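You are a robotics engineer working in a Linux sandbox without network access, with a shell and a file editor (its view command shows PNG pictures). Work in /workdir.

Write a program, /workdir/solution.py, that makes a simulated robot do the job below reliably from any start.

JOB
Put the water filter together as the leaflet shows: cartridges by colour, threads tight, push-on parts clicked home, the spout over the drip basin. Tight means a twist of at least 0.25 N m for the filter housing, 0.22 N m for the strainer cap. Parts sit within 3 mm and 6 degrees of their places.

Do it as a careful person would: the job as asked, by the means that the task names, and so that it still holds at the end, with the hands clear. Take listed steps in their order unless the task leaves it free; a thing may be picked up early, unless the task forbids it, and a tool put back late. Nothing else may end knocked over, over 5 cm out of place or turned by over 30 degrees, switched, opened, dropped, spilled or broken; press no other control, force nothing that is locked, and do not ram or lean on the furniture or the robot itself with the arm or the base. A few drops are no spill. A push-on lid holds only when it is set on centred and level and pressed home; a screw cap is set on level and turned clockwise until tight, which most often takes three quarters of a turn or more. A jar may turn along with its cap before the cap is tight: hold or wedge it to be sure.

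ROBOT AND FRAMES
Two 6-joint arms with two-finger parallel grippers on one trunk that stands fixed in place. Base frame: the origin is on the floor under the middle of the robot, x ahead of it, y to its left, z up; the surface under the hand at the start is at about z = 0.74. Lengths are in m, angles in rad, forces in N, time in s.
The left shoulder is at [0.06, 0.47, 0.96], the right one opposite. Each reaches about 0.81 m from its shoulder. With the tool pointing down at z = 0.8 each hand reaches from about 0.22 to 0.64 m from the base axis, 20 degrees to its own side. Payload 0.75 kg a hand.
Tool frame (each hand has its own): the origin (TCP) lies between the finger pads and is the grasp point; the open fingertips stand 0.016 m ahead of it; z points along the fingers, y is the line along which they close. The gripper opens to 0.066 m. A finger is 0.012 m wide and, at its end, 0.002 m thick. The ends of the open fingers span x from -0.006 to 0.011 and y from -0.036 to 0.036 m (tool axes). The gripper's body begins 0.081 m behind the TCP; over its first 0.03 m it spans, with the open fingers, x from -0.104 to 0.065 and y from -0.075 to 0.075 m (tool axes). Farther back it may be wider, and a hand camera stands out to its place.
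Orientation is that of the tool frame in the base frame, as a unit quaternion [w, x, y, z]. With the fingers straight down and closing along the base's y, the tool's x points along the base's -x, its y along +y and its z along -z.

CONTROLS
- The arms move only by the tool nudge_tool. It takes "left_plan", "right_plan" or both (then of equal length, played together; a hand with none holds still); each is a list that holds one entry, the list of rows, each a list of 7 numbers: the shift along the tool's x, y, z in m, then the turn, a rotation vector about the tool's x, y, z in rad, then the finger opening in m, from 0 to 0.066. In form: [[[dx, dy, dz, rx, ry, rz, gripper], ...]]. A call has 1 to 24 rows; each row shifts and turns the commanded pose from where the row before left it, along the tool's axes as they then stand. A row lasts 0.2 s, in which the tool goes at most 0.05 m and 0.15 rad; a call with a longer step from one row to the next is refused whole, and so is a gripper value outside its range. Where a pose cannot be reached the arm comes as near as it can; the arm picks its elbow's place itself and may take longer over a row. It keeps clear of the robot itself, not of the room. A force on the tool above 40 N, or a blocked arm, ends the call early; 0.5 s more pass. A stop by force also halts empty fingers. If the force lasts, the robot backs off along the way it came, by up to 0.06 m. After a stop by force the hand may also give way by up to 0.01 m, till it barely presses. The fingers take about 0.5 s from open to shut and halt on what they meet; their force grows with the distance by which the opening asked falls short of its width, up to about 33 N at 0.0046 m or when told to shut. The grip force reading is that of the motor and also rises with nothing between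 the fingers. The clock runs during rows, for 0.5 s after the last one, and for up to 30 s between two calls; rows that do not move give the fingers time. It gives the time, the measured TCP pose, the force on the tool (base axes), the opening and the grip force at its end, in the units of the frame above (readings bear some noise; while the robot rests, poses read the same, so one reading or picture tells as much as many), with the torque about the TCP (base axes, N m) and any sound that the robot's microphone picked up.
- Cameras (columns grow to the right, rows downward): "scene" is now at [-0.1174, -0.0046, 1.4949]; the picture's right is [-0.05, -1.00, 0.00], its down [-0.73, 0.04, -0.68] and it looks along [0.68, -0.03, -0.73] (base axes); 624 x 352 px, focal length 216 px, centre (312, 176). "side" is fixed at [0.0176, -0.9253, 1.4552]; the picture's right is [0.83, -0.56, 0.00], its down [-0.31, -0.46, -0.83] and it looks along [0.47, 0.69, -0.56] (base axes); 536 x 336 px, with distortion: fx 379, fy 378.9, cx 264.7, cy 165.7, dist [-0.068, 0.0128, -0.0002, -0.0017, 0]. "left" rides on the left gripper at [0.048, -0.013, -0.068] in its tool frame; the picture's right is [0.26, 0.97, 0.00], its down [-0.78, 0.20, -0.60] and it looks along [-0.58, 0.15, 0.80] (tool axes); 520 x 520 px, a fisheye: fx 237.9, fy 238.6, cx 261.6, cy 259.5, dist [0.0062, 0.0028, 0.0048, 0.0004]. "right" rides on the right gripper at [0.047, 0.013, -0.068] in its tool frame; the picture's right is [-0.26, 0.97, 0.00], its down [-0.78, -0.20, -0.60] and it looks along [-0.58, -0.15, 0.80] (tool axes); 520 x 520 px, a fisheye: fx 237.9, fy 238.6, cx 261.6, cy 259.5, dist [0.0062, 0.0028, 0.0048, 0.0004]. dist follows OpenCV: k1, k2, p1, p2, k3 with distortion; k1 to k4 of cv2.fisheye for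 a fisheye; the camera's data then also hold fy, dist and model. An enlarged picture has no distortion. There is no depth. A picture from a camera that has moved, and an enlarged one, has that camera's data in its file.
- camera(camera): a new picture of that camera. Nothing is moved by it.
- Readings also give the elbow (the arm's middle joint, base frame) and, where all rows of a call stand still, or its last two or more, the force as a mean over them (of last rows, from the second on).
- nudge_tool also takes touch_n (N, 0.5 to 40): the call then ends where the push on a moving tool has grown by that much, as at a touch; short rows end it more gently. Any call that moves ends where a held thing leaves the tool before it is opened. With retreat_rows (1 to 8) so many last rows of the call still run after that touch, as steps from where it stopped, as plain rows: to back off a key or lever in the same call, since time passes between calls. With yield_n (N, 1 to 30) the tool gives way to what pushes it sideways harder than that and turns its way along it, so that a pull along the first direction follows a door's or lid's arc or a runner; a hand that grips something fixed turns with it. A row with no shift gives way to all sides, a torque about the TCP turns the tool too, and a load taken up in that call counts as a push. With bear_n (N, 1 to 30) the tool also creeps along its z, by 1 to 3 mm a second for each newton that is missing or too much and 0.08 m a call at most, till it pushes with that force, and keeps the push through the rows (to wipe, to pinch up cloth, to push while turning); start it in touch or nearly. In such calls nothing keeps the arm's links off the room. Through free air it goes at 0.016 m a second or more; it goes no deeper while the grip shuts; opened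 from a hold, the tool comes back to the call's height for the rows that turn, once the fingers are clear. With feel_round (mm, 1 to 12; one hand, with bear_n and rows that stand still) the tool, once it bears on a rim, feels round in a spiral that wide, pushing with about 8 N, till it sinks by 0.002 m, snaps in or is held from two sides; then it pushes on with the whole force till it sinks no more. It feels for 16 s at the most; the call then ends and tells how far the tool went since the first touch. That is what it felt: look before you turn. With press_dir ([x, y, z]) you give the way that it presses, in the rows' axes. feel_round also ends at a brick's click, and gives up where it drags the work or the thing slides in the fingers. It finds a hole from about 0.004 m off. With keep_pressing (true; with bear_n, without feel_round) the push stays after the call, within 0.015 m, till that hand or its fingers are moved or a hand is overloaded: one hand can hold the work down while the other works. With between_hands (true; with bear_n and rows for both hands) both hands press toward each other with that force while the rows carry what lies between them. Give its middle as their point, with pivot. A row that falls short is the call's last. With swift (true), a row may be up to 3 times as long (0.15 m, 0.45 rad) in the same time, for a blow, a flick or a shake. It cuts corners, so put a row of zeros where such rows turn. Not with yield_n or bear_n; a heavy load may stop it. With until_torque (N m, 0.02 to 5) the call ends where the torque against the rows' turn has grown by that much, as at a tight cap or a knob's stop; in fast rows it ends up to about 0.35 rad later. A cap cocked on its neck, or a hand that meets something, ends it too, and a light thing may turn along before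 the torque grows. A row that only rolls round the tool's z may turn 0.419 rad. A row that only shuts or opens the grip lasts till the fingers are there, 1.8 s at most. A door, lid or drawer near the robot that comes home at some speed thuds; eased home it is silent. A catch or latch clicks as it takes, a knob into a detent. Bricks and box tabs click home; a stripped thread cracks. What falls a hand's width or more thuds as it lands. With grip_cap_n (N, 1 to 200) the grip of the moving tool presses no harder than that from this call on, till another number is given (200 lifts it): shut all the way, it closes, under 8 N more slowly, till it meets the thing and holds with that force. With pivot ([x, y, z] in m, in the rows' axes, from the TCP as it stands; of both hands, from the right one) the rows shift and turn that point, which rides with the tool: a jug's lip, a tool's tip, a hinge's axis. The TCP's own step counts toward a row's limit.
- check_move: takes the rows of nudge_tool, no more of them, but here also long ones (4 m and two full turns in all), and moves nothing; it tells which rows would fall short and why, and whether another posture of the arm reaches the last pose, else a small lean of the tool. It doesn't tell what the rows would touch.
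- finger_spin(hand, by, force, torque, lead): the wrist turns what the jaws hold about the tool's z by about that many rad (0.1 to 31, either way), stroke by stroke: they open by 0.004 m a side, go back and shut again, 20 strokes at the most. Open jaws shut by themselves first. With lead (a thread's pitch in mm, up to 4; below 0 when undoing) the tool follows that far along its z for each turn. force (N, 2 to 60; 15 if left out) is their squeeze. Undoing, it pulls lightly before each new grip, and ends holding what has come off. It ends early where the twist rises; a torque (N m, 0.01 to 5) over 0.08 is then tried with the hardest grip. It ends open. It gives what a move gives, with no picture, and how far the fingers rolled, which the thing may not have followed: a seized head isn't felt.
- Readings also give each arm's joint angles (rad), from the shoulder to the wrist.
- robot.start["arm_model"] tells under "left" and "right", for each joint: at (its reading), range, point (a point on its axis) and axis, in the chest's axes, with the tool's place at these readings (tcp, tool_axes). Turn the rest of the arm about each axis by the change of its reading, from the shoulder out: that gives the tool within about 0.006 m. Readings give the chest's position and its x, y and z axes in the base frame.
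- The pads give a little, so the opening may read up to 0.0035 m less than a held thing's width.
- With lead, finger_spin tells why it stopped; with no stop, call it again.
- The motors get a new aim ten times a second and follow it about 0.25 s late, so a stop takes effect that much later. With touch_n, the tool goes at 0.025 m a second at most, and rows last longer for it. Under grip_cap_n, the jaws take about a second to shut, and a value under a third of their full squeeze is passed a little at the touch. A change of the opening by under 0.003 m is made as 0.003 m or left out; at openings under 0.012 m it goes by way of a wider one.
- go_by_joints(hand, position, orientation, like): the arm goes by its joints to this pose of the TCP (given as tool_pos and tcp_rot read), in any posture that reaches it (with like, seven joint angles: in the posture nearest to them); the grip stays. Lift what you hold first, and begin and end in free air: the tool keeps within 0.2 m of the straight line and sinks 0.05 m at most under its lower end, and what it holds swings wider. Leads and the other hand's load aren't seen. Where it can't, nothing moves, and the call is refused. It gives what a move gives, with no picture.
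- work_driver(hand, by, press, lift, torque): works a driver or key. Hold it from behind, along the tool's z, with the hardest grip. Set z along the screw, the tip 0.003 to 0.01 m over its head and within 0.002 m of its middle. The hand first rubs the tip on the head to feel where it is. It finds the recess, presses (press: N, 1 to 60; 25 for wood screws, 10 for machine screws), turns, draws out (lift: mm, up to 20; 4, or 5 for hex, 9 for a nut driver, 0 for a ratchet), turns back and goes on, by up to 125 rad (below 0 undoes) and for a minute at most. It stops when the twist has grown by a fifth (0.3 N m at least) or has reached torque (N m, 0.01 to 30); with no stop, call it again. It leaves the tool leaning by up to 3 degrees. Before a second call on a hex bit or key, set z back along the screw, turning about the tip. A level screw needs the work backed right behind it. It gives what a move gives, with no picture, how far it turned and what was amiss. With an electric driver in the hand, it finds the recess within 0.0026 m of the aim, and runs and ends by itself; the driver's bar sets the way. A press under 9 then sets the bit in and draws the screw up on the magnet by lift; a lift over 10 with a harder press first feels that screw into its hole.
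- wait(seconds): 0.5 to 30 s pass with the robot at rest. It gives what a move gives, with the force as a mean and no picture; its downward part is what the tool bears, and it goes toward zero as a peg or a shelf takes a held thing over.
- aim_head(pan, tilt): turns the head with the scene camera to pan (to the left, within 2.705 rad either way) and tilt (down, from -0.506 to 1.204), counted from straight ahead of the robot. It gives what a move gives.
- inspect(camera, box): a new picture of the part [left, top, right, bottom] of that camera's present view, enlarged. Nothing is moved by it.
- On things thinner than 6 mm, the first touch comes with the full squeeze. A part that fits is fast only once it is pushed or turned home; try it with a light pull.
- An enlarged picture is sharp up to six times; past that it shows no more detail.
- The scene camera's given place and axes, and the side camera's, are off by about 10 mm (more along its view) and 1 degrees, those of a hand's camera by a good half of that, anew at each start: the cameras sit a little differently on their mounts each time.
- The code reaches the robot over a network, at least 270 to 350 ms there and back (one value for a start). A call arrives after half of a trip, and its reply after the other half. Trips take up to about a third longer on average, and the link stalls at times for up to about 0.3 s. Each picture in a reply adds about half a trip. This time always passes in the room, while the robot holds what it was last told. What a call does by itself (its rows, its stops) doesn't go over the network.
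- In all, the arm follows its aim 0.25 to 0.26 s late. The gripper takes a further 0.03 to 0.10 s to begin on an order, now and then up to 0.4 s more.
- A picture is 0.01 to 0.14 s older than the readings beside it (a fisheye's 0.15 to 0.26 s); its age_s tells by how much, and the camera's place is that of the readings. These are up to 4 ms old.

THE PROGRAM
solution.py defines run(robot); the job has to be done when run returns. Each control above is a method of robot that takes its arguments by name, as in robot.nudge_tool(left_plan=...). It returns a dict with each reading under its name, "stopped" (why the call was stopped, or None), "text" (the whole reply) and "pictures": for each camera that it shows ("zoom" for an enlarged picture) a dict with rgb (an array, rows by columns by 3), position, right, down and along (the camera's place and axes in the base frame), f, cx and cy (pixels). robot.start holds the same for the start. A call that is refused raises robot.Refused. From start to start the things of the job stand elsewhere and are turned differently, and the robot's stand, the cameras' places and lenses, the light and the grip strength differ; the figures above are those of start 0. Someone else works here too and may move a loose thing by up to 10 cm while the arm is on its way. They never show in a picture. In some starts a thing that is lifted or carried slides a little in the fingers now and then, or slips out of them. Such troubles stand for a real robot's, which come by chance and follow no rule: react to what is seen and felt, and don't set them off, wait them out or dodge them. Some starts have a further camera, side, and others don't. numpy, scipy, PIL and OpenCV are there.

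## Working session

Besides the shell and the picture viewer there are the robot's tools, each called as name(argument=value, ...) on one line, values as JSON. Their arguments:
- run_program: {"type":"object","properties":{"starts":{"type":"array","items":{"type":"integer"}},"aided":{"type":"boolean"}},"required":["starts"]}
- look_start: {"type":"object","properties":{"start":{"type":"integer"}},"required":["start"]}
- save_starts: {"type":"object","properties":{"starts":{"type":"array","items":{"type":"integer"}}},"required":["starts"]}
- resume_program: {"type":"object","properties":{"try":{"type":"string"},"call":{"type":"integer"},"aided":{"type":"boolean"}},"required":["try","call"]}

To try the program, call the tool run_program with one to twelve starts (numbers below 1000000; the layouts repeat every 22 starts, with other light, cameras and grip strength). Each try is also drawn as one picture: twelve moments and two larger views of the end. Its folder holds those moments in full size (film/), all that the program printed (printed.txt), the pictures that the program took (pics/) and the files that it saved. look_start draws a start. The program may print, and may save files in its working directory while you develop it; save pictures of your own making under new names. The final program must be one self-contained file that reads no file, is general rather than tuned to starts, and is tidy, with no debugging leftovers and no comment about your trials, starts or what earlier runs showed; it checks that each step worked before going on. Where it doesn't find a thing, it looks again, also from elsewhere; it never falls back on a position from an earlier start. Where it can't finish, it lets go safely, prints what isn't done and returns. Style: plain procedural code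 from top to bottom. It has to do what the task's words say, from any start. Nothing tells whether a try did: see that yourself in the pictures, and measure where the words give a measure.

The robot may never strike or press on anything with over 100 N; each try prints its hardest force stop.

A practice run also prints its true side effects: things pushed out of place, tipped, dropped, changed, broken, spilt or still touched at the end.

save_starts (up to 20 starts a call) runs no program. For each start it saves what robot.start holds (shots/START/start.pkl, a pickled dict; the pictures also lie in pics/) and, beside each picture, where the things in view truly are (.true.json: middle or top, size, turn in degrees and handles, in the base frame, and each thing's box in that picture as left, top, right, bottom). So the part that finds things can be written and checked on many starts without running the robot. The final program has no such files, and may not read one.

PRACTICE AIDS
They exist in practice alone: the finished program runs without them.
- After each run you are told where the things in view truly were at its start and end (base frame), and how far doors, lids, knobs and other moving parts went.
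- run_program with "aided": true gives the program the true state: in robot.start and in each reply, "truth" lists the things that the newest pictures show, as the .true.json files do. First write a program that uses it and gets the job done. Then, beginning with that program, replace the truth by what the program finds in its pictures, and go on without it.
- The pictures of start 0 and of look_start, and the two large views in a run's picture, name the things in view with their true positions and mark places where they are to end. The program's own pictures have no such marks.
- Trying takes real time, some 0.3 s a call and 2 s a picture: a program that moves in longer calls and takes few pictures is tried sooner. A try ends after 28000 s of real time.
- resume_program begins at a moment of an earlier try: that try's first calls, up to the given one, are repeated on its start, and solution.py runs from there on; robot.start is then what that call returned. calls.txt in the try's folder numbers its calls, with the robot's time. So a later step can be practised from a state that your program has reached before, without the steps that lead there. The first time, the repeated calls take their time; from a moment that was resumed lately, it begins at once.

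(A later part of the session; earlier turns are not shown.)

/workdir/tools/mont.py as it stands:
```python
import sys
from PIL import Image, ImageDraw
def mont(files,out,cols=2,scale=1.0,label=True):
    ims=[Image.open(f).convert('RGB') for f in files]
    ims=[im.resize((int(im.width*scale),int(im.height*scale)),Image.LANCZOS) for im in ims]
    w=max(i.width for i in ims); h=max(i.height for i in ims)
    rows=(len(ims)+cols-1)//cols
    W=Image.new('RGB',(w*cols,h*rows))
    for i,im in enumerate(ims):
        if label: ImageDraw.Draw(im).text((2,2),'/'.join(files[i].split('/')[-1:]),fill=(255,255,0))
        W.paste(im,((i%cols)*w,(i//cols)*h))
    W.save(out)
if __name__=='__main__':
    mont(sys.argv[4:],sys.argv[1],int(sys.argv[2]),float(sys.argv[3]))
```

View /workdir/view/a.png

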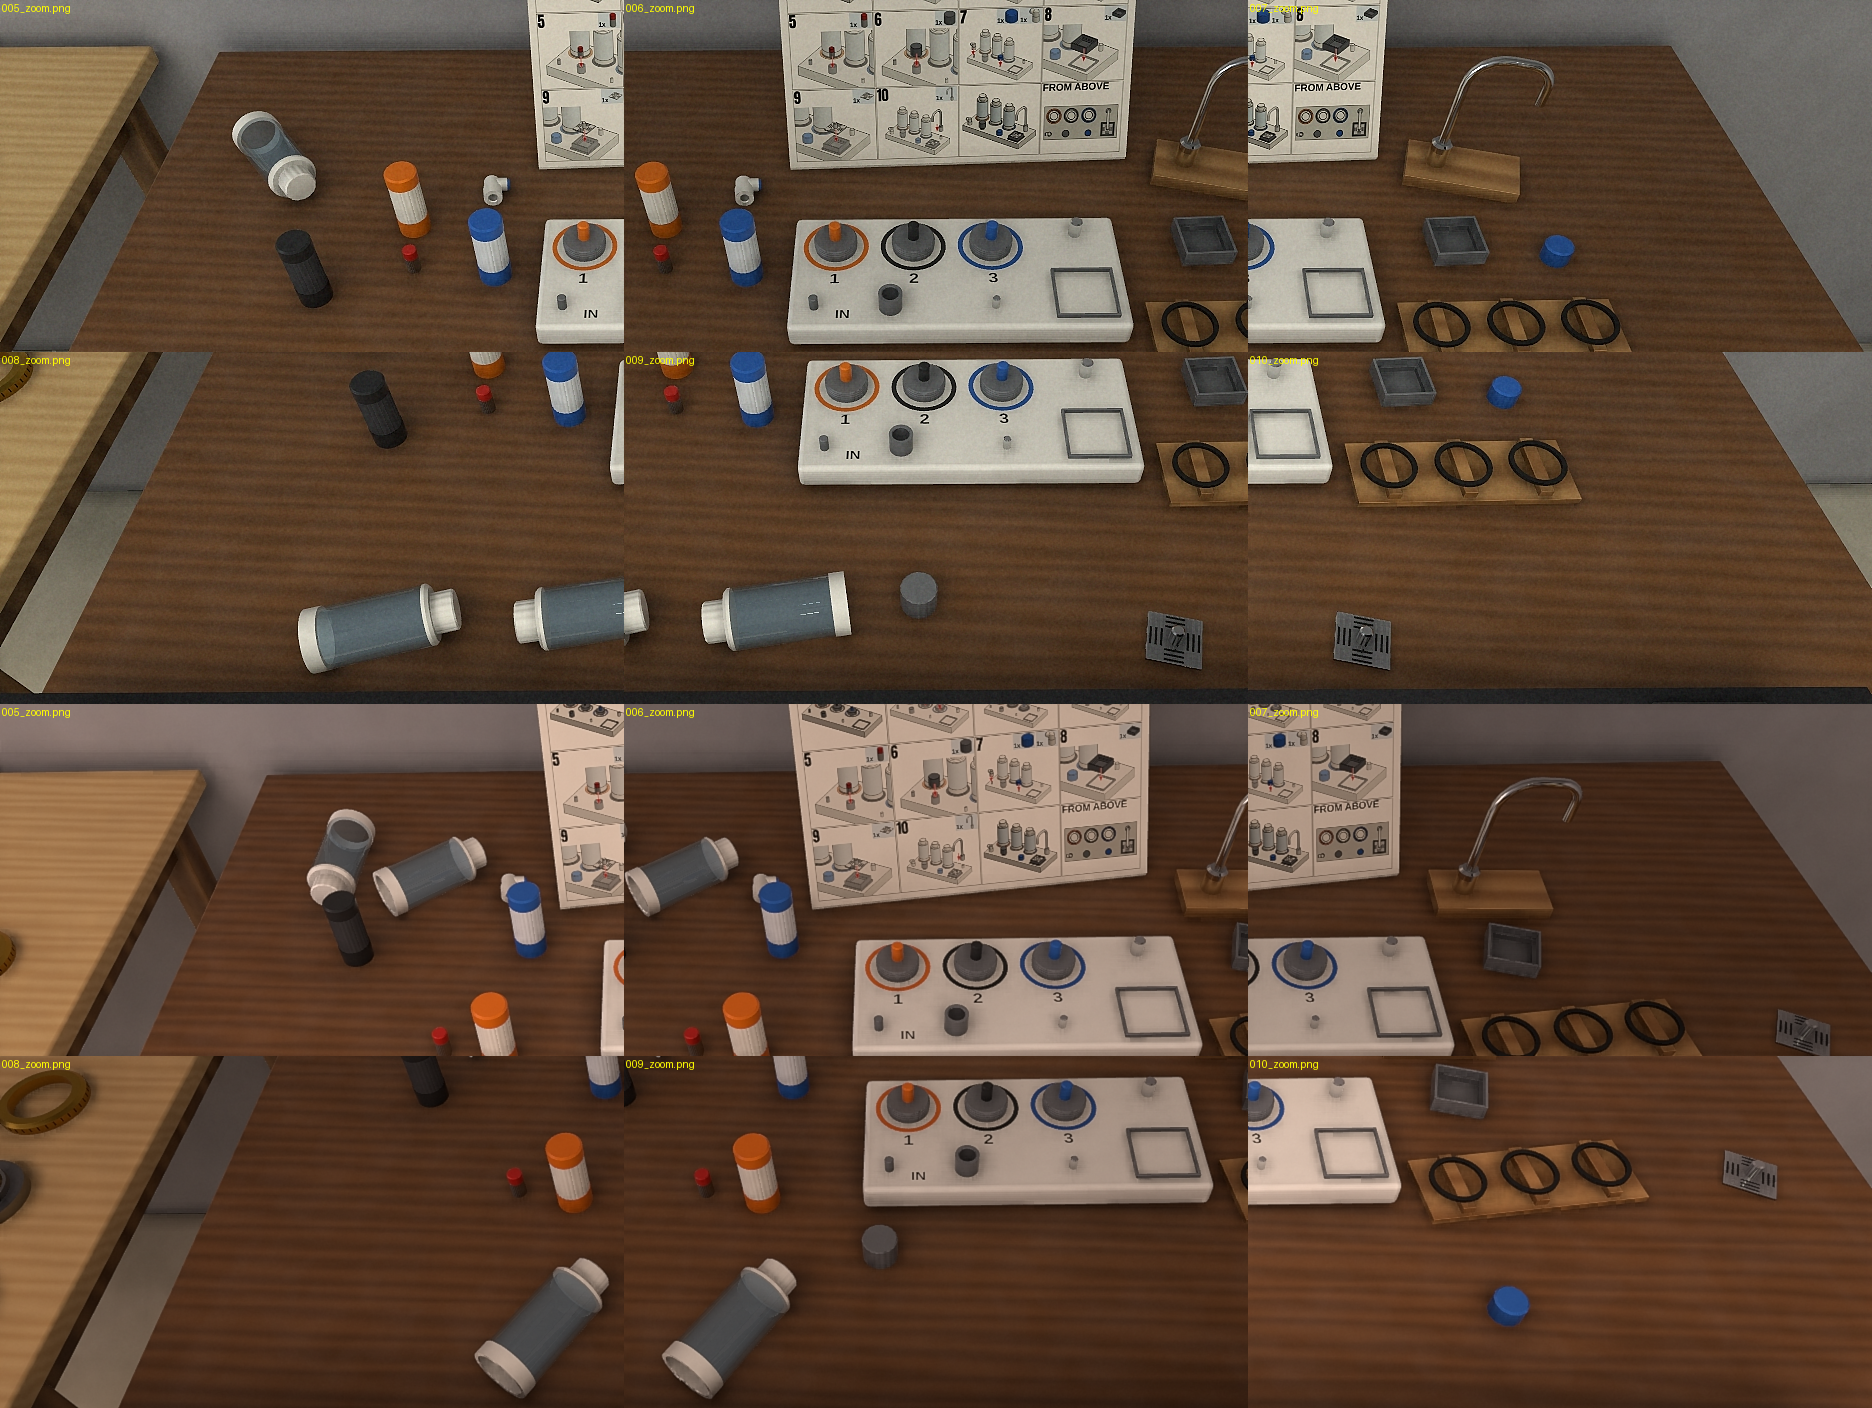

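```bash
cd /workdir; cat > tools/cam.py <<'EOF'
import json,numpy as np,cv2
def load(path):
    path=path.replace('.png','').replace('.json','')
    p=json.load(open(path+'.json'))
    for k in('position','right','down','along'): p[k]=np.array(p[k])
    p['rgb']=cv2.imread(path+'.png')[:,:,::-1].copy()
    return p
def ray(p,u,v):
    return p['along']+p['right']*(u-p['cx'])/p['f']+p['down']*(v-p['cy'])/p['f']
def onz(p,u,v,z):
    d=ray(p,u,v); return p['position']+d*(z-p['position'][2])/d[2]
EOF
python3 - <<'EOF'
import sys; sys.path.insert(0,'/workdir/tools')
from cam import *
p=load('/workdir/runs/003_start0/pics/009_zoom.png'); print({k:v for k,v in p.items() if k!='rgb'})
for zt in (0.765,):
  for n,(u,v) in dict(tl=(90,136),tr=(823,118),bl=(72,403),br=(884,380),r1=(184,198),r2=(365,193),r3=(546,188),r1l=(107,198),r1r=(261,198),inl=(133,346),well=(315,340),tap=(563,330),sp=(740,155),f1=(688,240),f2=(832,236),f3=(707,357),f4=(857,350)).items():
    print(n,np.round(onz(p,u/1.5,v/1.5,zt),4))
print(onz(p,72/1.5,432/1.5,0.74),onz(p,880/1.5,408/1.5,0.74))
p=load('/workdir/runs/003_start0/pics/010_zoom.png')
print('basin',onz(p,(1193-936)/1.5,445/1.5,0.76))
p=load('/workdir/runs/004_start1/pics/006_zoom.png')
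for n,(u,v) in dict(r1=(835-624,247),r2=(913-624,247),r3=(991-624,246),sp=(1075-624,233)).items(): print(n,np.round(onz(p,u,v,0.765),4))
p=load('/workdir/runs/004_start2/pics/006_zoom.png')
for n,(u,v) in dict(r1=(897-624,967-704),r2=(975-624,967-704),r3=(1053-624,967-704),sp=(1137-624,951-704)).items(): print(n,np.round(onz(p,u,v,0.765),4))
EOF
```

```text
{'position': array([-0.1174, -0.0046,  1.4949]), 'right': array([-0.0505, -0.9987,  0.    ]), 'down': array([-0.7325,  0.037 , -0.6797]), 'along': array([ 0.6788, -0.0343, -0.7335]), 'f': 1382.1, 'cx': 273.6, 'cy': 134.4, 'age_s': 0.09}
tl [0.6102 0.1173 0.765 ]
tr [ 0.6044 -0.2471  0.765 ]
bl [0.4448 0.1162 0.765 ]
br [ 0.4395 -0.2435  0.765 ]
r1 [0.5659 0.0699 0.765 ]
r2 [ 0.5648 -0.0172  0.765 ]
r3 [ 0.5637 -0.1046  0.765 ]
r1l [0.5678 0.1068 0.765 ]
r1r [0.5641 0.0329 0.765 ]
inl [0.4757 0.0907 0.765 ]
well [0.4751 0.0086 0.765 ]
tap [ 0.4752 -0.1039  0.765 ]
sp [ 0.581  -0.2017  0.765 ]
f1 [ 0.5268 -0.1683  0.765 ]
f2 [ 0.5259 -0.2367  0.765 ]
f3 [ 0.4564 -0.1669  0.765 ]
f4 [ 0.457  -0.2349  0.765 ]
[0.44770904 0.11934108 0.74      ] [ 0.44270389 -0.24660394  0.74      ]
basin [ 0.51508624 -0.32500523  0.76      ]
r1 [0.5767 0.0667 0.765 ]
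r2 [ 0.5766 -0.0204  0.765 ]
r3 [ 0.578  -0.1075  0.765 ]
sp [ 0.5982 -0.2039  0.765 ]
r1 [ 0.5521 -0.0025  0.765 ]
r2 [ 0.552  -0.0882  0.765 ]
r3 [ 0.5518 -0.174   0.765 ]
sp [ 0.576  -0.2706  0.765 ]
```

```bash
cd /workdir
cat > exp/lib0.py <<'EOF'
import numpy as np, time, pickle
from scipy.spatial.transform import Rotation as Rot
np.set_printoptions(precision=4,suppress=True,linewidth=200)
def quat_R(q): return Rot.from_quat([q[1],q[2],q[3],q[0]]).as_matrix()
def R_quat(R):
    q=Rot.from_matrix(R).as_quat(); return [q[3],q[0],q[1],q[2]]
def rv(v): return Rot.from_rotvec(v).as_matrix()
def lg(R): return Rot.from_matrix(R).as_rotvec()
D=np.diag([-1.,1,-1])
def ori(az,tilt,roll=0): return rv([0,0,np.radians(az)])@rv([0,-np.radians(tilt),0])@D@rv([0,0,np.radians(roll)])
CMD={}; LOG=[]
def rows_to(p0,R0,p1,R1,g,n):
    v=lg(R0.T@R1)/n
    R=R0; rows=[]
    for i in range(n):
        rows.append(list(R.T@(p1-p0)/n)+list(v)+[g]); R=R@rv(v)
    return [[float(x) for x in r] for r in rows]
def init(robot):
    for h in('left','right'): CMD[h]=[np.array(robot.start[h+'_tool_pos']),quat_R(robot.start[h+'_tcp_rot']),0.066]
def go(robot,h,p,R=None,g=None,step=0.04,**kw):
    p=np.array(p,float); p0,R0,g0=CMD[h]
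    R=R0 if R is None else R; g=g0 if g is None else g
    n=int(max(1,np.ceil(np.linalg.norm(p-p0)/step),np.ceil(np.linalg.norm(lg(R0.T@R))/0.13)))
    rows=rows_to(p0,R0,p,R,g,n)
    for i in range(0,n,24): r=robot.nudge_tool(**{h+'_plan':[rows[i:i+24]]},**kw)
    CMD[h]=[p,R,g]
    print(h,'cmd',p,'err mm',np.round((np.array(r[h+'_tool_pos'])-p)*1e3,1),'deg',np.round(np.degrees(lg(quat_R(r[h+'_tcp_rot'])@R.T)),1),'F',r[h+'_ft_force'],r['stopped'],list(r['pictures']))
    return r
def keep(tag,r,shot=None):
    d={k:v for k,v in r.items() if k!='pictures'}; d['tag']=tag
    if shot is not None: d['pics']=shot['pictures']; d['truth']=shot.get('truth')
    LOG.append(d); pickle.dump(LOG,open('log.pkl','wb'))
EOF
cat exp/lib0.py - > solution.py <<'EOF'
def run(robot):
    init(robot)
    go(robot,'left',[0.27,0.62,1.1],ori(35,0))
    r=go(robot,'right',[0.42,-0.12,0.95],ori(0,0))
    print(robot.inspect(camera='scene',box=[290,130,410,230])['text'])
    s=robot.inspect(camera='right',box=[110,60,410,360]); print(s['text'],{k:v for k,v in s['pictures']['zoom'].items() if k!='rgb'})
    s=robot.camera(camera='right'); print({k:v for k,v in s['pictures']['right'].items() if k!='rgb'})
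    r=go(robot,'right',[0.54,-0.08,0.90],ori(40,35))
    robot.camera(camera='right')
    robot.inspect(camera='side',box=[130,40,300,200])
    for i in range(5): go(robot,'right',CMD['right'][0]+[0.001,0,0])
    for i in range(5): go(robot,'right',CMD['right'][0]+[-0.001,0,0])
    for i in range(5): go(robot,'right',CMD['right'][0]+[0,0.001,0])
    for i in range(5): go(robot,'right',CMD['right'][0]+[0,0,0.002])
    for i in range(5): go(robot,'right',CMD['right'][0]+[0,0,-0.002])
    r=go(robot,'right',[0.45,-0.1,1.05],ori(40,45),0.03)
    r=go(robot,'left',[0.50,0.15,1.08],ori(-90,50))
    robot.camera(camera='left')
    robot.inspect(camera='scene',box=[230,60,420,170])
    robot.inspect(camera='side',box=[100,0,300,150])
EOF
```

```text
(no output)
```

run_program(starts=[0])

```text
start 0: the program ran to its end; ended at 43 s after 38 calls; force stops 0; side effects: none; picture: runs/005_start0/film.png
truly, at the start (base frame, m): seal ring middle [0.36, -0.266, 0.759], turned -89.0 degrees; sediment cartridge middle [0.466, 0.286, 0.784], turned -164.0 degrees; seal ring middle [0.362, -0.344, 0.759], turned -89.0 degrees; carbon cartridge middle [0.547, 0.435, 0.784], turned -25.0 degrees; seal ring middle [0.363, -0.422, 0.759], turned -89.0 degrees; membrane cartridge middle [0.427, 0.216, 0.784], turned 93.0 degrees; gauze strainer middle [0.359, -0.028, 0.756], turned 110.0 degrees; drip basin middle [0.522, -0.328, 0.75], turned 51.0 degrees; drip grid middle [0.55, -0.577, 0.75], turned -49.0 degrees; filter housing middle [0.668, 0.228, 0.769], turned 2.0 degrees; filter housing middle [0.801, 0.436, 0.769], turned 69.0 degrees; filter housing middle [0.375, 0.097, 0.769], turned -141.0 degrees; strainer cap middle [0.384, 0.298, 0.754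], turned 160.0 degrees; inlet elbow middle [0.557, 0.224, 0.75], turned -24.0 degrees; tap knob middle [0.69, -0.135, 0.751], turned 136.0 degrees; swan-neck spout middle [0.672, -0.402, 0.835], turned -2.0 degrees
truly, at the end (base frame, m): seal ring middle [0.36, -0.266, 0.759], turned -89.0 degrees; sediment cartridge middle [0.466, 0.286, 0.784], turned -164.0 degrees; seal ring middle [0.362, -0.344, 0.759], turned -89.0 degrees; carbon cartridge middle [0.547, 0.435, 0.784], turned -25.0 degrees; seal ring middle [0.363, -0.422, 0.759], turned -89.0 degrees; membrane cartridge middle [0.427, 0.216, 0.784], turned 93.0 degrees; gauze strainer middle [0.359, -0.028, 0.756], turned 110.0 degrees; drip basin middle [0.522, -0.328, 0.75], turned 51.0 degrees; drip grid middle [0.55, -0.577, 0.75], turned -49.0 degrees; filter housing middle [0.668, 0.228, 0.769], turned 2.0 degrees; filter housing middle [0.801, 0.436, 0.769], turned 69.0 degrees; filter housing middle [0.375, 0.097, 0.769], turned -141.0 degrees; strainer cap middle [0.384, 0.298, 0.754], turned 160.0 degrees; inlet elbow middle [0.557, 0.224, 0.75], turned -24.0 degrees; tap knob middle [0.69, -0.135, 0.751], turned 136.0 degrees; swan-neck spout middle [0.672, -0.402, 0.835], turned -2.0 degrees
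  ] err mm [-5.2  1.4 -1.5] deg [ 0.1  0.6 -0.1] F [-8.5, -6.8, 0.2] None []
right cmd [ 0.545 -0.08   0.9  ] err mm [-6.   1.6 -1.5] deg [-0.1  0.7  0. ] F [-9.6, -6.8, -0.2] None []
right cmd [ 0.544 -0.08   0.9  ] err mm [-4.8  1.7 -1.6] deg [-0.1  0.7  0. ] F [-8.9, -7.5, -0.1] None []
right cmd [ 0.543 -0.08   0.9  ] err mm [-3.6  1.9 -1.5] deg [-0.1  0.7 -0.1] F [-2.3, -2.2, 0.7] None []
right cmd [ 0.542 -0.08   0.9  ] err mm [-2.4  1.9 -1.5] deg [-0.   0.6 -0.1] F [0.3, 0.4, 2.1] None []
right cmd [ 0.541 -0.08   0.9  ] err mm [-1.   2.3 -0.9] deg [ 0.   0.4 -0.1] F [3.9, 2.0, 1.5] None []
right cmd [ 0.54 -0.08  0.9 ] err mm [-0.4  1.7 -2.2] deg [ 0.   0.5 -0.1] F [4.8, 4.4, 1.0] None []
right cmd [ 0.54  -0.079  0.9  ] err mm [-0.4  0.6 -2.3] deg [ 0.   0.5 -0.1] F [4.8, 3.2, 1.7] None []
right cmd [ 0.54  -0.078  0.9  ] err mm [-0.4 -0.8 -2.6] deg [-0.   0.6 -0.2] F [-1.6, -2.1, 0.0] None []
right cmd [ 0.54  -0.077  0.9  ] err mm [-0.4 -1.5 -2.9] deg [-0.1  0.6 -0.2] F [-4.1, -3.1, -0.3] None []
right cmd [ 0.54  -0.076  0.9  ] err mm [-0.5 -2.7 -3. ] deg [-0.2  0.7 -0.3] F [-5.7, -5.9, -0.2] None []
right cmd [ 0.54  -0.075  0.9  ] err mm [-0.8 -2.7 -1.9] deg [-0.1  0.7 -0.4] F [-9.1, -7.2, -0.2] None []
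right cmd [ 0.54  -0.075  0.902] err mm [-1.  -2.7 -4. ] deg [-0.1  0.7 -0.4] F [-6.5, -6.5, 0.1] None []
right cmd [ 0.54  -0.075  0.904] err mm [-0.6 -2.1 -4.1] deg [-0.1  0.7 -0.4] F [-7.5, -6.8, -0.2] None []
right cmd [ 0.54  -0.075  0.906] err mm [-1.1 -2.4 -6.4] deg [-0.3  0.9 -0.4] F [-5.0, -5.2, -0.9] None []
right cmd [ 0.54  -0.075  0.908] err mm [-1.3 -2.7 -8.4] deg [-0.3  1.  -0.4] F [-3.8, -2.5, -1.5] None []
right cmd [ 0.54  -0.075  0.91 ] err mm [-1.3 -2.6 -9.2] deg [-0.5  1.1 -0.4] F [-5.0, -5.0, -1.5] None []
right cmd [ 0.54  -0.075  0.908] err mm [-1.1 -2.4 -6.9] deg [-0.5  1.1 -0.4] F [-2.5, -2.4, -0.9] None []
right cmd [ 0.54  -0.075  0.906] err mm [-0.6 -1.7 -4.5] deg [-0.3  0.8 -0.4] F [-3.1, -2.1, -0.1] None []
right cmd [ 0.54  -0.075  0.904] err mm [ 0.2 -1.1 -1.8] deg [-0.1  0.6 -0.4] F [-0.8, -1.4, 1.4] None []
right cmd [ 0.54  -0.075  0.902] err mm [ 0.5 -0.8  0.4] deg [ 0.1  0.4 -0.3] F [-2.9, -3.1, 0.8] None []
right cmd [ 0.54  -0.075  0.9  ] err mm [ 0.9 -0.4  1.6] deg [ 0.1  0.4 -0.3] F [-3.1, -3.0, 2.1] None []
right cmd [ 0.45 -0.1   1.05] err mm [ 2.4 -1.1 -6.3] deg [-0.1  0.8 -0.3] F [6.7, 5.4, 1.5] None []
left cmd [0.5  0.15 1.08] err mm [ 0.7  4.2 -2.6] deg [0.3 0.8 1. ] F [-8.7, 3.0, -2.9] None []
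```

```bash
cd /workdir; head -12 runs/005_start0/printed.txt | cut -c1-420; ls runs/005_start0/pics | grep png | tr '\n' ' '; python3 tools/mont.py view/a.png 3 1 $(ls runs/005_start0/pics/*.png | grep -v 000_)
```

```text
left cmd [0.27 0.62 1.1 ] err mm [-2.9 -1.7 -6.2] deg [-1.4  0.4  0.2] F [-4.0, -3.1, -4.1] None []
right cmd [ 0.42 -0.12  0.95] err mm [-3.9 -1.2  0.3] deg [ 0.   0.6 -0.3] F [-8.7, -7.4, -2.5] None []
3.52 times; it has an f, cx and cy of its own
1.09 times; it has an f, cx and cy of its own {'position': array([ 0.3687, -0.1088,  1.0185]), 'right': array([0.2585, 0.966 , 0.0015]), 'down': array([ 0.7814, -0.2099,  0.5876]), 'along': array([ 0.568 , -0.1508, -0.8092]), 'f': 258.9, 'cx': 263.9, 'cy': 365.2, 'age_s': 0.22}
{'position': array([ 0.3688, -0.1087,  1.0185]), 'right': array([0.2585, 0.966 , 0.0017]), 'down': array([ 0.7813, -0.2101,  0.5877]), 'along': array([ 0.5681, -0.1506, -0.8091]), 'f': 237.9, 'cx': 261.6, 'cy': 259.5, 'fy': 238.6, 'dist': array([0.0062, 0.0028, 0.0048, 0.0004]), 'model': 'fisheye', 'age_s': 0.211}
right cmd [ 0.54 -0.08  0.9 ] err mm [-1.   2.   4.4] deg [ 0.4  0.2 -0.1] F [0.2, 0.6, 2.3] None []
right cmd [ 0.541 -0.08   0.9  ] err mm [-1.7  2.   3.7] deg [ 0.4  0.2 -0.1] F [-0.3, 0.9, 2.7] None []
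right cmd [ 0.542 -0.08   0.9  ] err mm [-2.9  2.   2.6] deg [ 0.2  0.3 -0.2] F [-3.5, -1.6, 1.5] None []
right cmd [ 0.543 -0.08   0.9  ] err mm [-4.1  1.8 -0.4] deg [ 0.1  0.6 -0.1] F [-8.3, -5.2, 0.8] None []
right cmd [ 0.544 -0.08   0.9  ] err mm [-5.2  1.4 -1.5] deg [ 0.1  0.6 -0.1] F [-8.5, -6.8, 0.2] None []
right cmd [ 0.545 -0.08   0.9  ] err mm [-6.   1.6 -1.5] deg [-0.1  0.7  0. ] F [-9.6, -6.8, -0.2] None []
right cmd [ 0.544 -0.08   0.9  ] err mm [-4.8  1.7 -1.6] deg [-0.1  0.7  0. ] F [-8.9, -7.5, -0.1] None []
000_left.png 000_right.png 000_scene.png 000_side.png 003_zoom.png 005_zoom.png 006_right.png 008_right.png 009_zoom.png 043_left.png 044_zoom.png 046_zoom.png 
```

View /workdir/view/a.png

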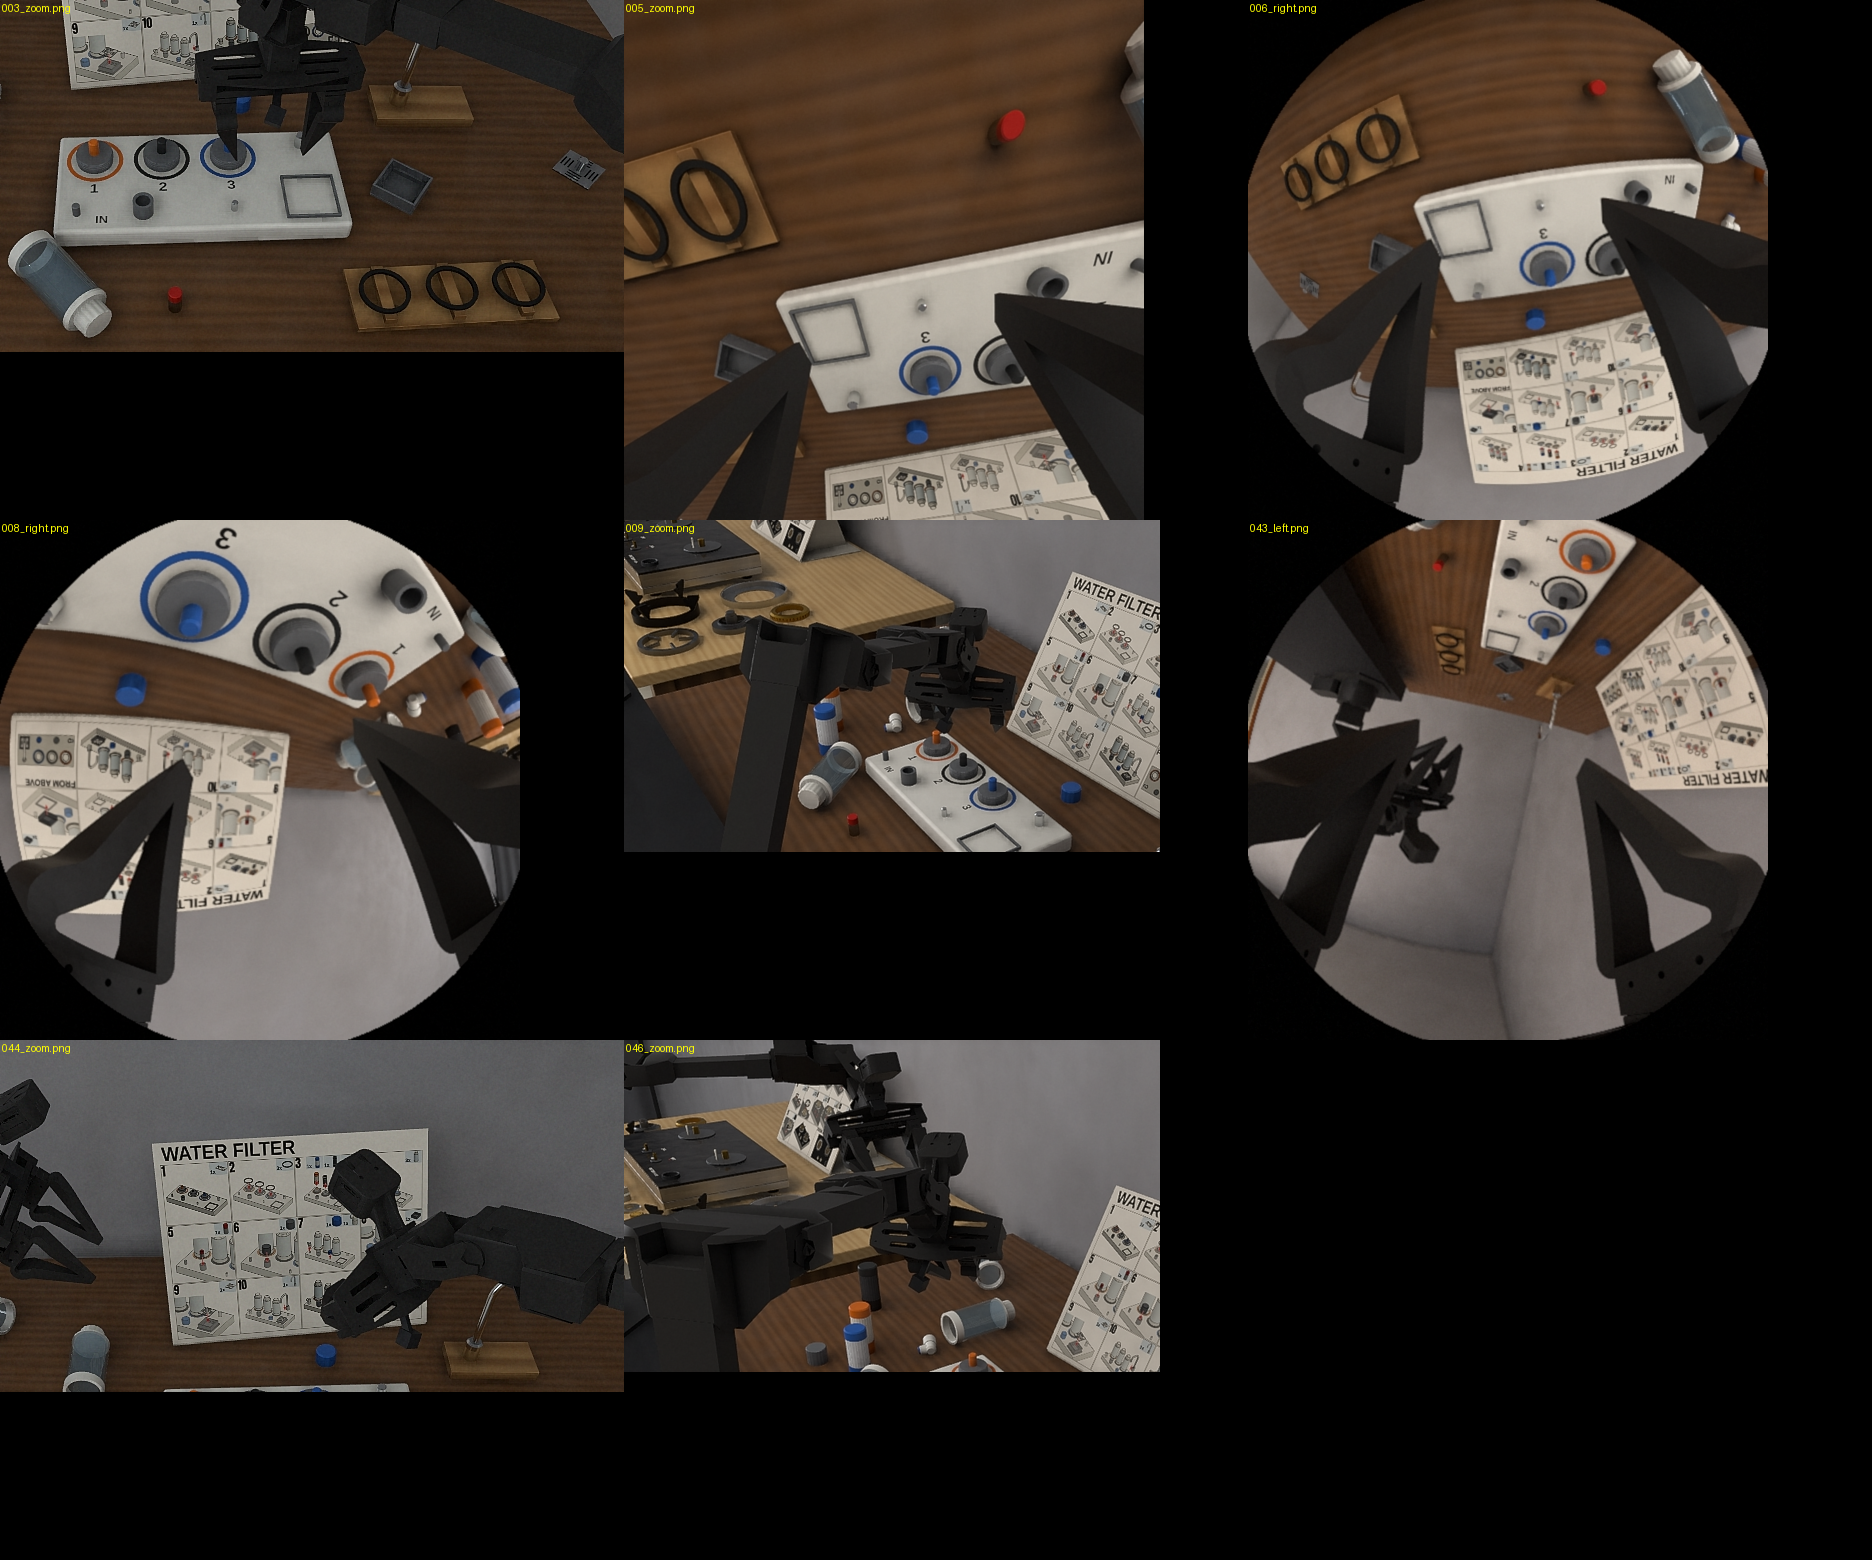

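```bash
cd /workdir; cat >> exp/lib0.py <<'EOF'
SIDE={'left':-1,'right':1}
def Ry(a): return rv([0,a,0])
def Rz(a): return rv([0,0,a])
def shoulder(h): return np.array([0.06,-0.47*SIDE[h],0.96])
def fk(h,a):
    B=Rz(a[0]); F=B@Ry(a[1]+a[2]); R=F@Rz(a[3])@Ry(a[4])@Rz(a[5])
    return shoulder(h)+B@Ry(a[1])@[0.06,0,0.3]+0.3*F[:,2]+0.1998*R[:,2],R
def ik(h,p,R):
    w=p-0.1998*R[:,2]-shoulder(h); a0=np.arctan2(w[1],w[0]); r=np.hypot(w[0],w[1]); d=np.hypot(r,w[2])
    L=np.hypot(0.06,0.3); off=np.arctan2(0.06,0.3)
    c=(d*d-L*L-0.09)/(2*L*0.3)
    if abs(c)>1: return None
    e=np.arccos(c); a1=np.arctan2(r,w[2])-np.arctan2(0.3*np.sin(e),L+0.3*np.cos(e))-off; a2=e+off
    M=(Rz(a0)@Ry(a1+a2)).T@R
    a4=np.arccos(np.clip(M[2,2],-1,1)); a3=np.arctan2(M[1,2],M[0,2]); a5=np.arctan2(M[2,1],-M[2,0])
    return np.array([a0,a1,a2,a3,a4,a5])
def joints(r,h):
    q=r[h+'_joint angles']; s=SIDE[h]
    return np.array([s*q[0],q[1],q[3],s*q[4],q[5],s*q[6]])
EOF
cat exp/lib0.py - > solution.py <<'EOF'
def run(robot):
    rng=np.random.default_rng(0); out=[]
    init(robot)
    poses=[([0.55,-0.09,0.92],ori(38,32)),([0.40,-0.33,0.88],ori(20,0)),([0.68,-0.36,0.98],ori(10,40))]
    for p,R in poses:
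        p=np.array(p); M=np.diag([1,-1,1]); base={}
        for h in('left','right'):
            pp,RR=(p,R) if h=='right' else (M@p+[0,0.04,0],M@R@M)
            robot.go_by_joints(hand=h,position=list(map(float,pp)),orientation=list(map(float,R_quat(RR))))
            CMD[h]=[pp,RR,0.066]; base[h]=ik(h,pp,RR)
        for i in range(45):
            plans={}; aa={}
            for h in base:
                a=base[h]+rng.normal(size=6)*(0.02 if i%15<8 else 0.008); aa[h]=a
                pp,RR=fk(h,a); plans[h+'_plan']=[rows_to(CMD[h][0],CMD[h][1],pp,RR,0.066,2)]; CMD[h]=[pp,RR,0.066]
            r=robot.nudge_tool(**plans); r.pop('pictures'); out.append((aa,r,'move'))
            if i%5==4:
                r=robot.wait(seconds=1.0 if i%10==4 else 4.0); r.pop('pictures'); out.append((aa,r,'wait'))
    pickle.dump(out,open('fr.pkl','wb'))
EOF
```

```text
(no output)
```

run_program(starts=[0,1])

```text
start 0: the program ran to its end; ended at 265 s after 168 calls; force stops 0; side effects: none; picture: runs/006_start0/film.png
truly, at the start (base frame, m): seal ring middle [0.36, -0.266, 0.759], turned -89.0 degrees; sediment cartridge middle [0.466, 0.286, 0.784], turned -164.0 degrees; seal ring middle [0.362, -0.344, 0.759], turned -89.0 degrees; carbon cartridge middle [0.547, 0.435, 0.784], turned -25.0 degrees; seal ring middle [0.363, -0.422, 0.759], turned -89.0 degrees; membrane cartridge middle [0.427, 0.216, 0.784], turned 93.0 degrees; gauze strainer middle [0.359, -0.028, 0.756], turned 110.0 degrees; drip basin middle [0.522, -0.328, 0.75], turned 51.0 degrees; drip grid middle [0.55, -0.577, 0.75], turned -49.0 degrees; filter housing middle [0.668, 0.228, 0.769], turned 2.0 degrees; filter housing middle [0.801, 0.436, 0.769], turned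 69.0 degrees; filter housing middle [0.375, 0.097, 0.769], turned -141.0 degrees; strainer cap middle [0.384, 0.298, 0.754], turned 160.0 degrees; inlet elbow middle [0.557, 0.224, 0.75], turned -24.0 degrees; tap knob middle [0.69, -0.135, 0.751], turned 136.0 degrees; swan-neck spout middle [0.672, -0.402, 0.835], turned -2.0 degrees
truly, at the end (base frame, m): seal ring middle [0.36, -0.266, 0.759], turned -89.0 degrees; sediment cartridge middle [0.466, 0.286, 0.784], turned -164.0 degrees; seal ring middle [0.362, -0.344, 0.759], turned -89.0 degrees; carbon cartridge middle [0.547, 0.435, 0.784], turned -25.0 degrees; seal ring middle [0.363, -0.422, 0.759], turned -89.0 degrees; membrane cartridge middle [0.427, 0.216, 0.784], turned 93.0 degrees; gauze strainer middle [0.359, -0.028, 0.756], turned 110.0 degrees; drip basin middle [0.522, -0.328, 0.75], turned 51.0 degrees; drip grid middle [0.55, -0.577, 0.75], turned -49.0 degrees; filter housing middle [0.668, 0.228, 0.769], turned 2.0 degrees; filter housing middle [0.801, 0.436, 0.769], turned 69.0 degrees; filter housing middle [0.375, 0.097, 0.769], turned -141.0 degrees; strainer cap middle [0.384, 0.298, 0.754], turned 160.0 degrees; inlet elbow middle [0.557, 0.224, 0.75], turned -24.0 degrees; tap knob middle [0.69, -0.135, 0.751], turned 136.0 degrees; swan-neck spout middle [0.672, -0.402, 0.835], turned -2.0 degrees

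start 1: the program ran to its end; ended at 275 s after 168 calls; force stops 0; side effects: none; picture: runs/006_start1/film.png
truly, at the start (base frame, m): seal ring middle [0.459, -0.308, 0.759], turned -89.0 degrees; sediment cartridge middle [0.624, 0.27, 0.784], turned 176.0 degrees; seal ring middle [0.46, -0.386, 0.759], turned -89.0 degrees; carbon cartridge middle [0.519, 0.363, 0.784], turned 113.0 degrees; seal ring middle [0.461, -0.464, 0.759], turned -89.0 degrees; membrane cartridge middle [0.549, 0.167, 0.784], turned -169.0 degrees; gauze strainer middle [0.558, 0.26, 0.756], turned 71.0 degrees; drip basin middle [0.588, -0.352, 0.75], turned -87.0 degrees; drip grid middle [0.267, -0.248, 0.75], turned 167.0 degrees; filter housing middle [0.282, 0.119, 0.769], turned 99.0 degrees; filter housing middle [0.714, 0.446, 0.769], turned -141.0 degrees; filter housing middle [0.271, 0.303, 0.769], turned -76.0 degrees; strainer cap middle [0.309, -0.012, 0.754], turned -65.0 degrees; inlet elbow middle [0.677, 0.178, 0.75], turned 99.0 degrees; tap knob middle [0.57, -0.464, 0.751], turned 28.0 degrees; swan-neck spout middle [0.705, -0.397, 0.835], turned -15.0 degrees
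truly, at the end (base frame, m): seal ring middle [0.459, -0.308, 0.759], turned -89.0 degrees; sediment cartridge middle [0.624, 0.27, 0.784], turned 176.0 degrees; seal ring middle [0.46, -0.386, 0.759], turned -89.0 degrees; carbon cartridge middle [0.519, 0.363, 0.784], turned 113.0 degrees; seal ring middle [0.461, -0.464, 0.759], turned -89.0 degrees; membrane cartridge middle [0.549, 0.167, 0.784], turned -169.0 degrees; gauze strainer middle [0.558, 0.26, 0.756], turned 71.0 degrees; drip basin middle [0.588, -0.352, 0.75], turned -87.0 degrees; drip grid middle [0.267, -0.248, 0.75], turned 167.0 degrees; filter housing middle [0.282, 0.119, 0.769], turned 99.0 degrees; filter housing middle [0.714, 0.446, 0.769], turned -141.0 degrees; filter housing middle [0.271, 0.303, 0.769], turned -76.0 degrees; strainer cap middle [0.309, -0.012, 0.754], turned -65.0 degrees; inlet elbow middle [0.677, 0.178, 0.75], turned 99.0 degrees; tap knob middle [0.57, -0.464, 0.751], turned 28.0 degrees; swan-neck spout middle [0.705, -0.397, 0.835], turned -15.0 degrees
```

```bash
cd /workdir; cat > tools/fr.py <<'EOF'
import sys; sys.path.insert(0,'exp')
from lib0 import *
for f in sys.argv[1:]:
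  out=pickle.load(open(f,'rb'))
  print(f)
  for h in('left','right'):
    A=np.array([o[0][h] for o in out]); Q=np.array([joints(o[1],h) for o in out]); K=np.array([o[2]=='move' for o in out])
    Q2=np.array([ik(h,np.array(o[1][h+'_tool_pos']),quat_R(o[1][h+'_tcp_rot'])) for o in out])
    print(h,'ik-read rms mrad',(Q2-Q).std(0)*1e3,(Q2-Q).mean(0)*1e3)
    n=len(out)//3
    for k in range(3):
        sl=np.arange(k*n+1,(k+1)*n)
        E=(Q-A)[sl]; dq=(Q[sl]-Q[sl-1]); mv=K[sl]
        print(' pose',k,np.round(A[sl].mean(0),2))
        for nm,sg in(('up',1),('dn',-1)):
            print('   ',nm,' '.join('%6.1f±%3.1f'%(E[mv&(sg*dq[:,j]>0.004),j].mean()*1e3,E[mv&(sg*dq[:,j]>0.004),j].std()*1e3) for j in range(6)))
        print('    wait drift',np.round(np.abs(dq[~mv]).mean(0)*1e3,1))
EOF
python3 tools/fr.py runs/006_start*/fr.pkl
```

```text
runs/006_start0/fr.pkl
left ik-read rms mrad [0.6911 0.8286 1.2592 1.6402 1.5243 1.9246] [-0.0058 -1.7552  2.3201 -0.0863 -1.2913 -0.6817]
 pose 0 [-0.59  0.55  1.35 -0.06  0.69  0.1 ]
    up   -3.0±2.0   10.1±3.0    1.1±4.9   -4.1±5.0    2.1±3.6   -2.1±4.9
    dn    5.5±2.2   34.7±6.7   15.1±4.6    2.0±4.9    6.2±3.9    5.8±5.6
    wait drift [0.6 0.8 1.7 1.4 0.4 0.9]
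 pose 1 [-0.29  0.15  2.01 -0.    0.98  0.06]
    up   -6.3±1.6    4.3±2.2   -0.2±3.3   -1.6±3.2   -0.7±2.9   -3.6±1.9
    dn    3.8±1.7   23.4±1.2   13.4±3.7    3.5±3.2    3.8±3.8    3.8±2.8
    wait drift [0.4 0.4 1.  0.4 0.3 0.2]
 pose 2 [-0.09  0.52  1.24 -0.08  0.69  0.12]
    up   -5.0±2.5   11.2±3.6    2.5±4.9    1.1±5.0    3.1±4.5   -3.2±6.1
    dn    3.5±1.8   39.0±3.1   15.4±4.1    2.5±3.5    4.9±3.9    3.7±4.4
    wait drift [1.  1.  2.3 1.3 0.9 0. ]
right ik-read rms mrad [0.651  0.8284 1.264  1.3281 1.4948 1.6861] [ 0.0406 -1.9018  2.4359 -0.0017 -1.2728  0.7333]
 pose 0 [ 0.66  0.63  1.2   0.    0.74 -0.01]
    up   -4.3±2.5   11.0±2.9    0.9±6.2   -2.0±3.8    4.2±4.3   -3.8±4.2
    dn    3.6±1.8   41.0±2.4   10.6±4.4    3.5±3.9    8.8±5.4    1.1±4.1
    wait drift [0.3 1.  1.1 1.2 2.  1.1]
 pose 1 [ 0.39  0.19  1.96 -0.01  0.99  0.05]
    up   -5.7±2.2    5.0±3.0    0.0±2.9   -2.8±2.4   -1.9±2.1   -4.6±3.9
    dn    4.3±1.6   26.4±1.7   15.9±3.6    4.0±1.5    0.3±3.8    2.8±4.1
    wait drift [0.9 0.7 1.7 1.1 0.4 0.4]
 pose 2 [ 0.18  0.54  1.21 -0.    0.7   0.  ]
    up   -3.3±2.0   12.8±1.0   -1.8±3.6   -3.9±2.9    6.1±4.3   -2.6±2.2
    dn    4.9±2.2   39.0±3.1   14.9±7.2   -0.0±3.5    8.8±5.5    3.6±4.8
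    wait drift [0.2 0.8 0.9 0.4 0.3 0.1]
runs/006_start1/fr.pkl
left ik-read rms mrad [0.7636 0.9334 1.261  1.5864 1.5762 1.6572] [-0.0057 -1.799   2.3268 -0.087  -1.2508 -0.5555]
 pose 0 [-0.59  0.55  1.35 -0.06  0.69  0.1 ]
    up   -3.7±2.0    8.7±4.0    3.1±5.6   -0.2±4.0    0.4±3.9   -2.9±5.0
    dn    4.6±2.2   36.9±1.5   15.1±5.5    1.0±5.0    3.7±4.2    3.1±5.5
    wait drift [0.9 0.3 1.1 0.4 1.  0.6]
 pose 1 [-0.29  0.15  2.01 -0.    0.98  0.06]
    up   -6.1±2.6    4.5±2.1    0.7±4.0   -0.3±3.1   -0.6±2.9   -3.2±5.6
    dn    5.1±2.7   25.7±1.5   11.9±3.6    2.2±3.0    1.6±3.5    4.8±2.1
    wait drift [0.4 0.7 1.1 1.1 1.1 0.4]
 pose 2 [-0.09  0.52  1.24 -0.08  0.69  0.12]
    up   -4.2±2.2   12.7±2.2    3.3±6.4    0.0±4.4    1.4±4.3   -1.5±5.5
    dn    4.5±2.0   37.5±1.6   16.9±4.0    1.2±4.5    3.3±4.8    3.8±5.7
    wait drift [0.7 0.9 2.1 0.3 0.6 0.2]
right ik-read rms mrad [0.6633 0.7643 1.4127 1.4129 1.4969 1.518 ] [-0.0501 -1.9024  2.5986  0.1245 -1.3535  0.6517]
 pose 0 [ 0.66  0.63  1.2   0.    0.74 -0.01]
    up   -3.5±2.0   10.7±5.2    5.9±3.8   -2.0±3.9    3.5±3.5   -4.4±3.4
    dn    3.9±2.0   37.1±2.1   15.5±7.7    0.8±4.1    5.8±6.2    2.3±3.8
    wait drift [1.1 0.8 1.8 2.  1.9 1.7]
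 pose 1 [ 0.39  0.19  1.96 -0.01  0.99  0.05]
    up   -7.5±1.6    8.0±3.0   -0.7±3.8   -1.7±2.6   -2.8±4.0   -5.5±4.3
    dn    5.5±1.8   27.1±2.8   15.3±3.4    2.5±2.1    0.4±3.1    3.6±4.6
    wait drift [0.7 0.9 1.6 0.4 0.8 0.2]
 pose 2 [ 0.18  0.54  1.21 -0.    0.7   0.  ]
    up   -3.9±3.3   12.5±3.6   -0.4±3.6   -1.6±5.1    7.9±4.9   -3.9±4.5
    dn    5.1±1.7   39.1±2.0   13.4±6.8    2.6±4.8    7.8±5.6    4.0±5.4
    wait drift [0.7 1.  1.6 1.3 0.6 1.1]
```

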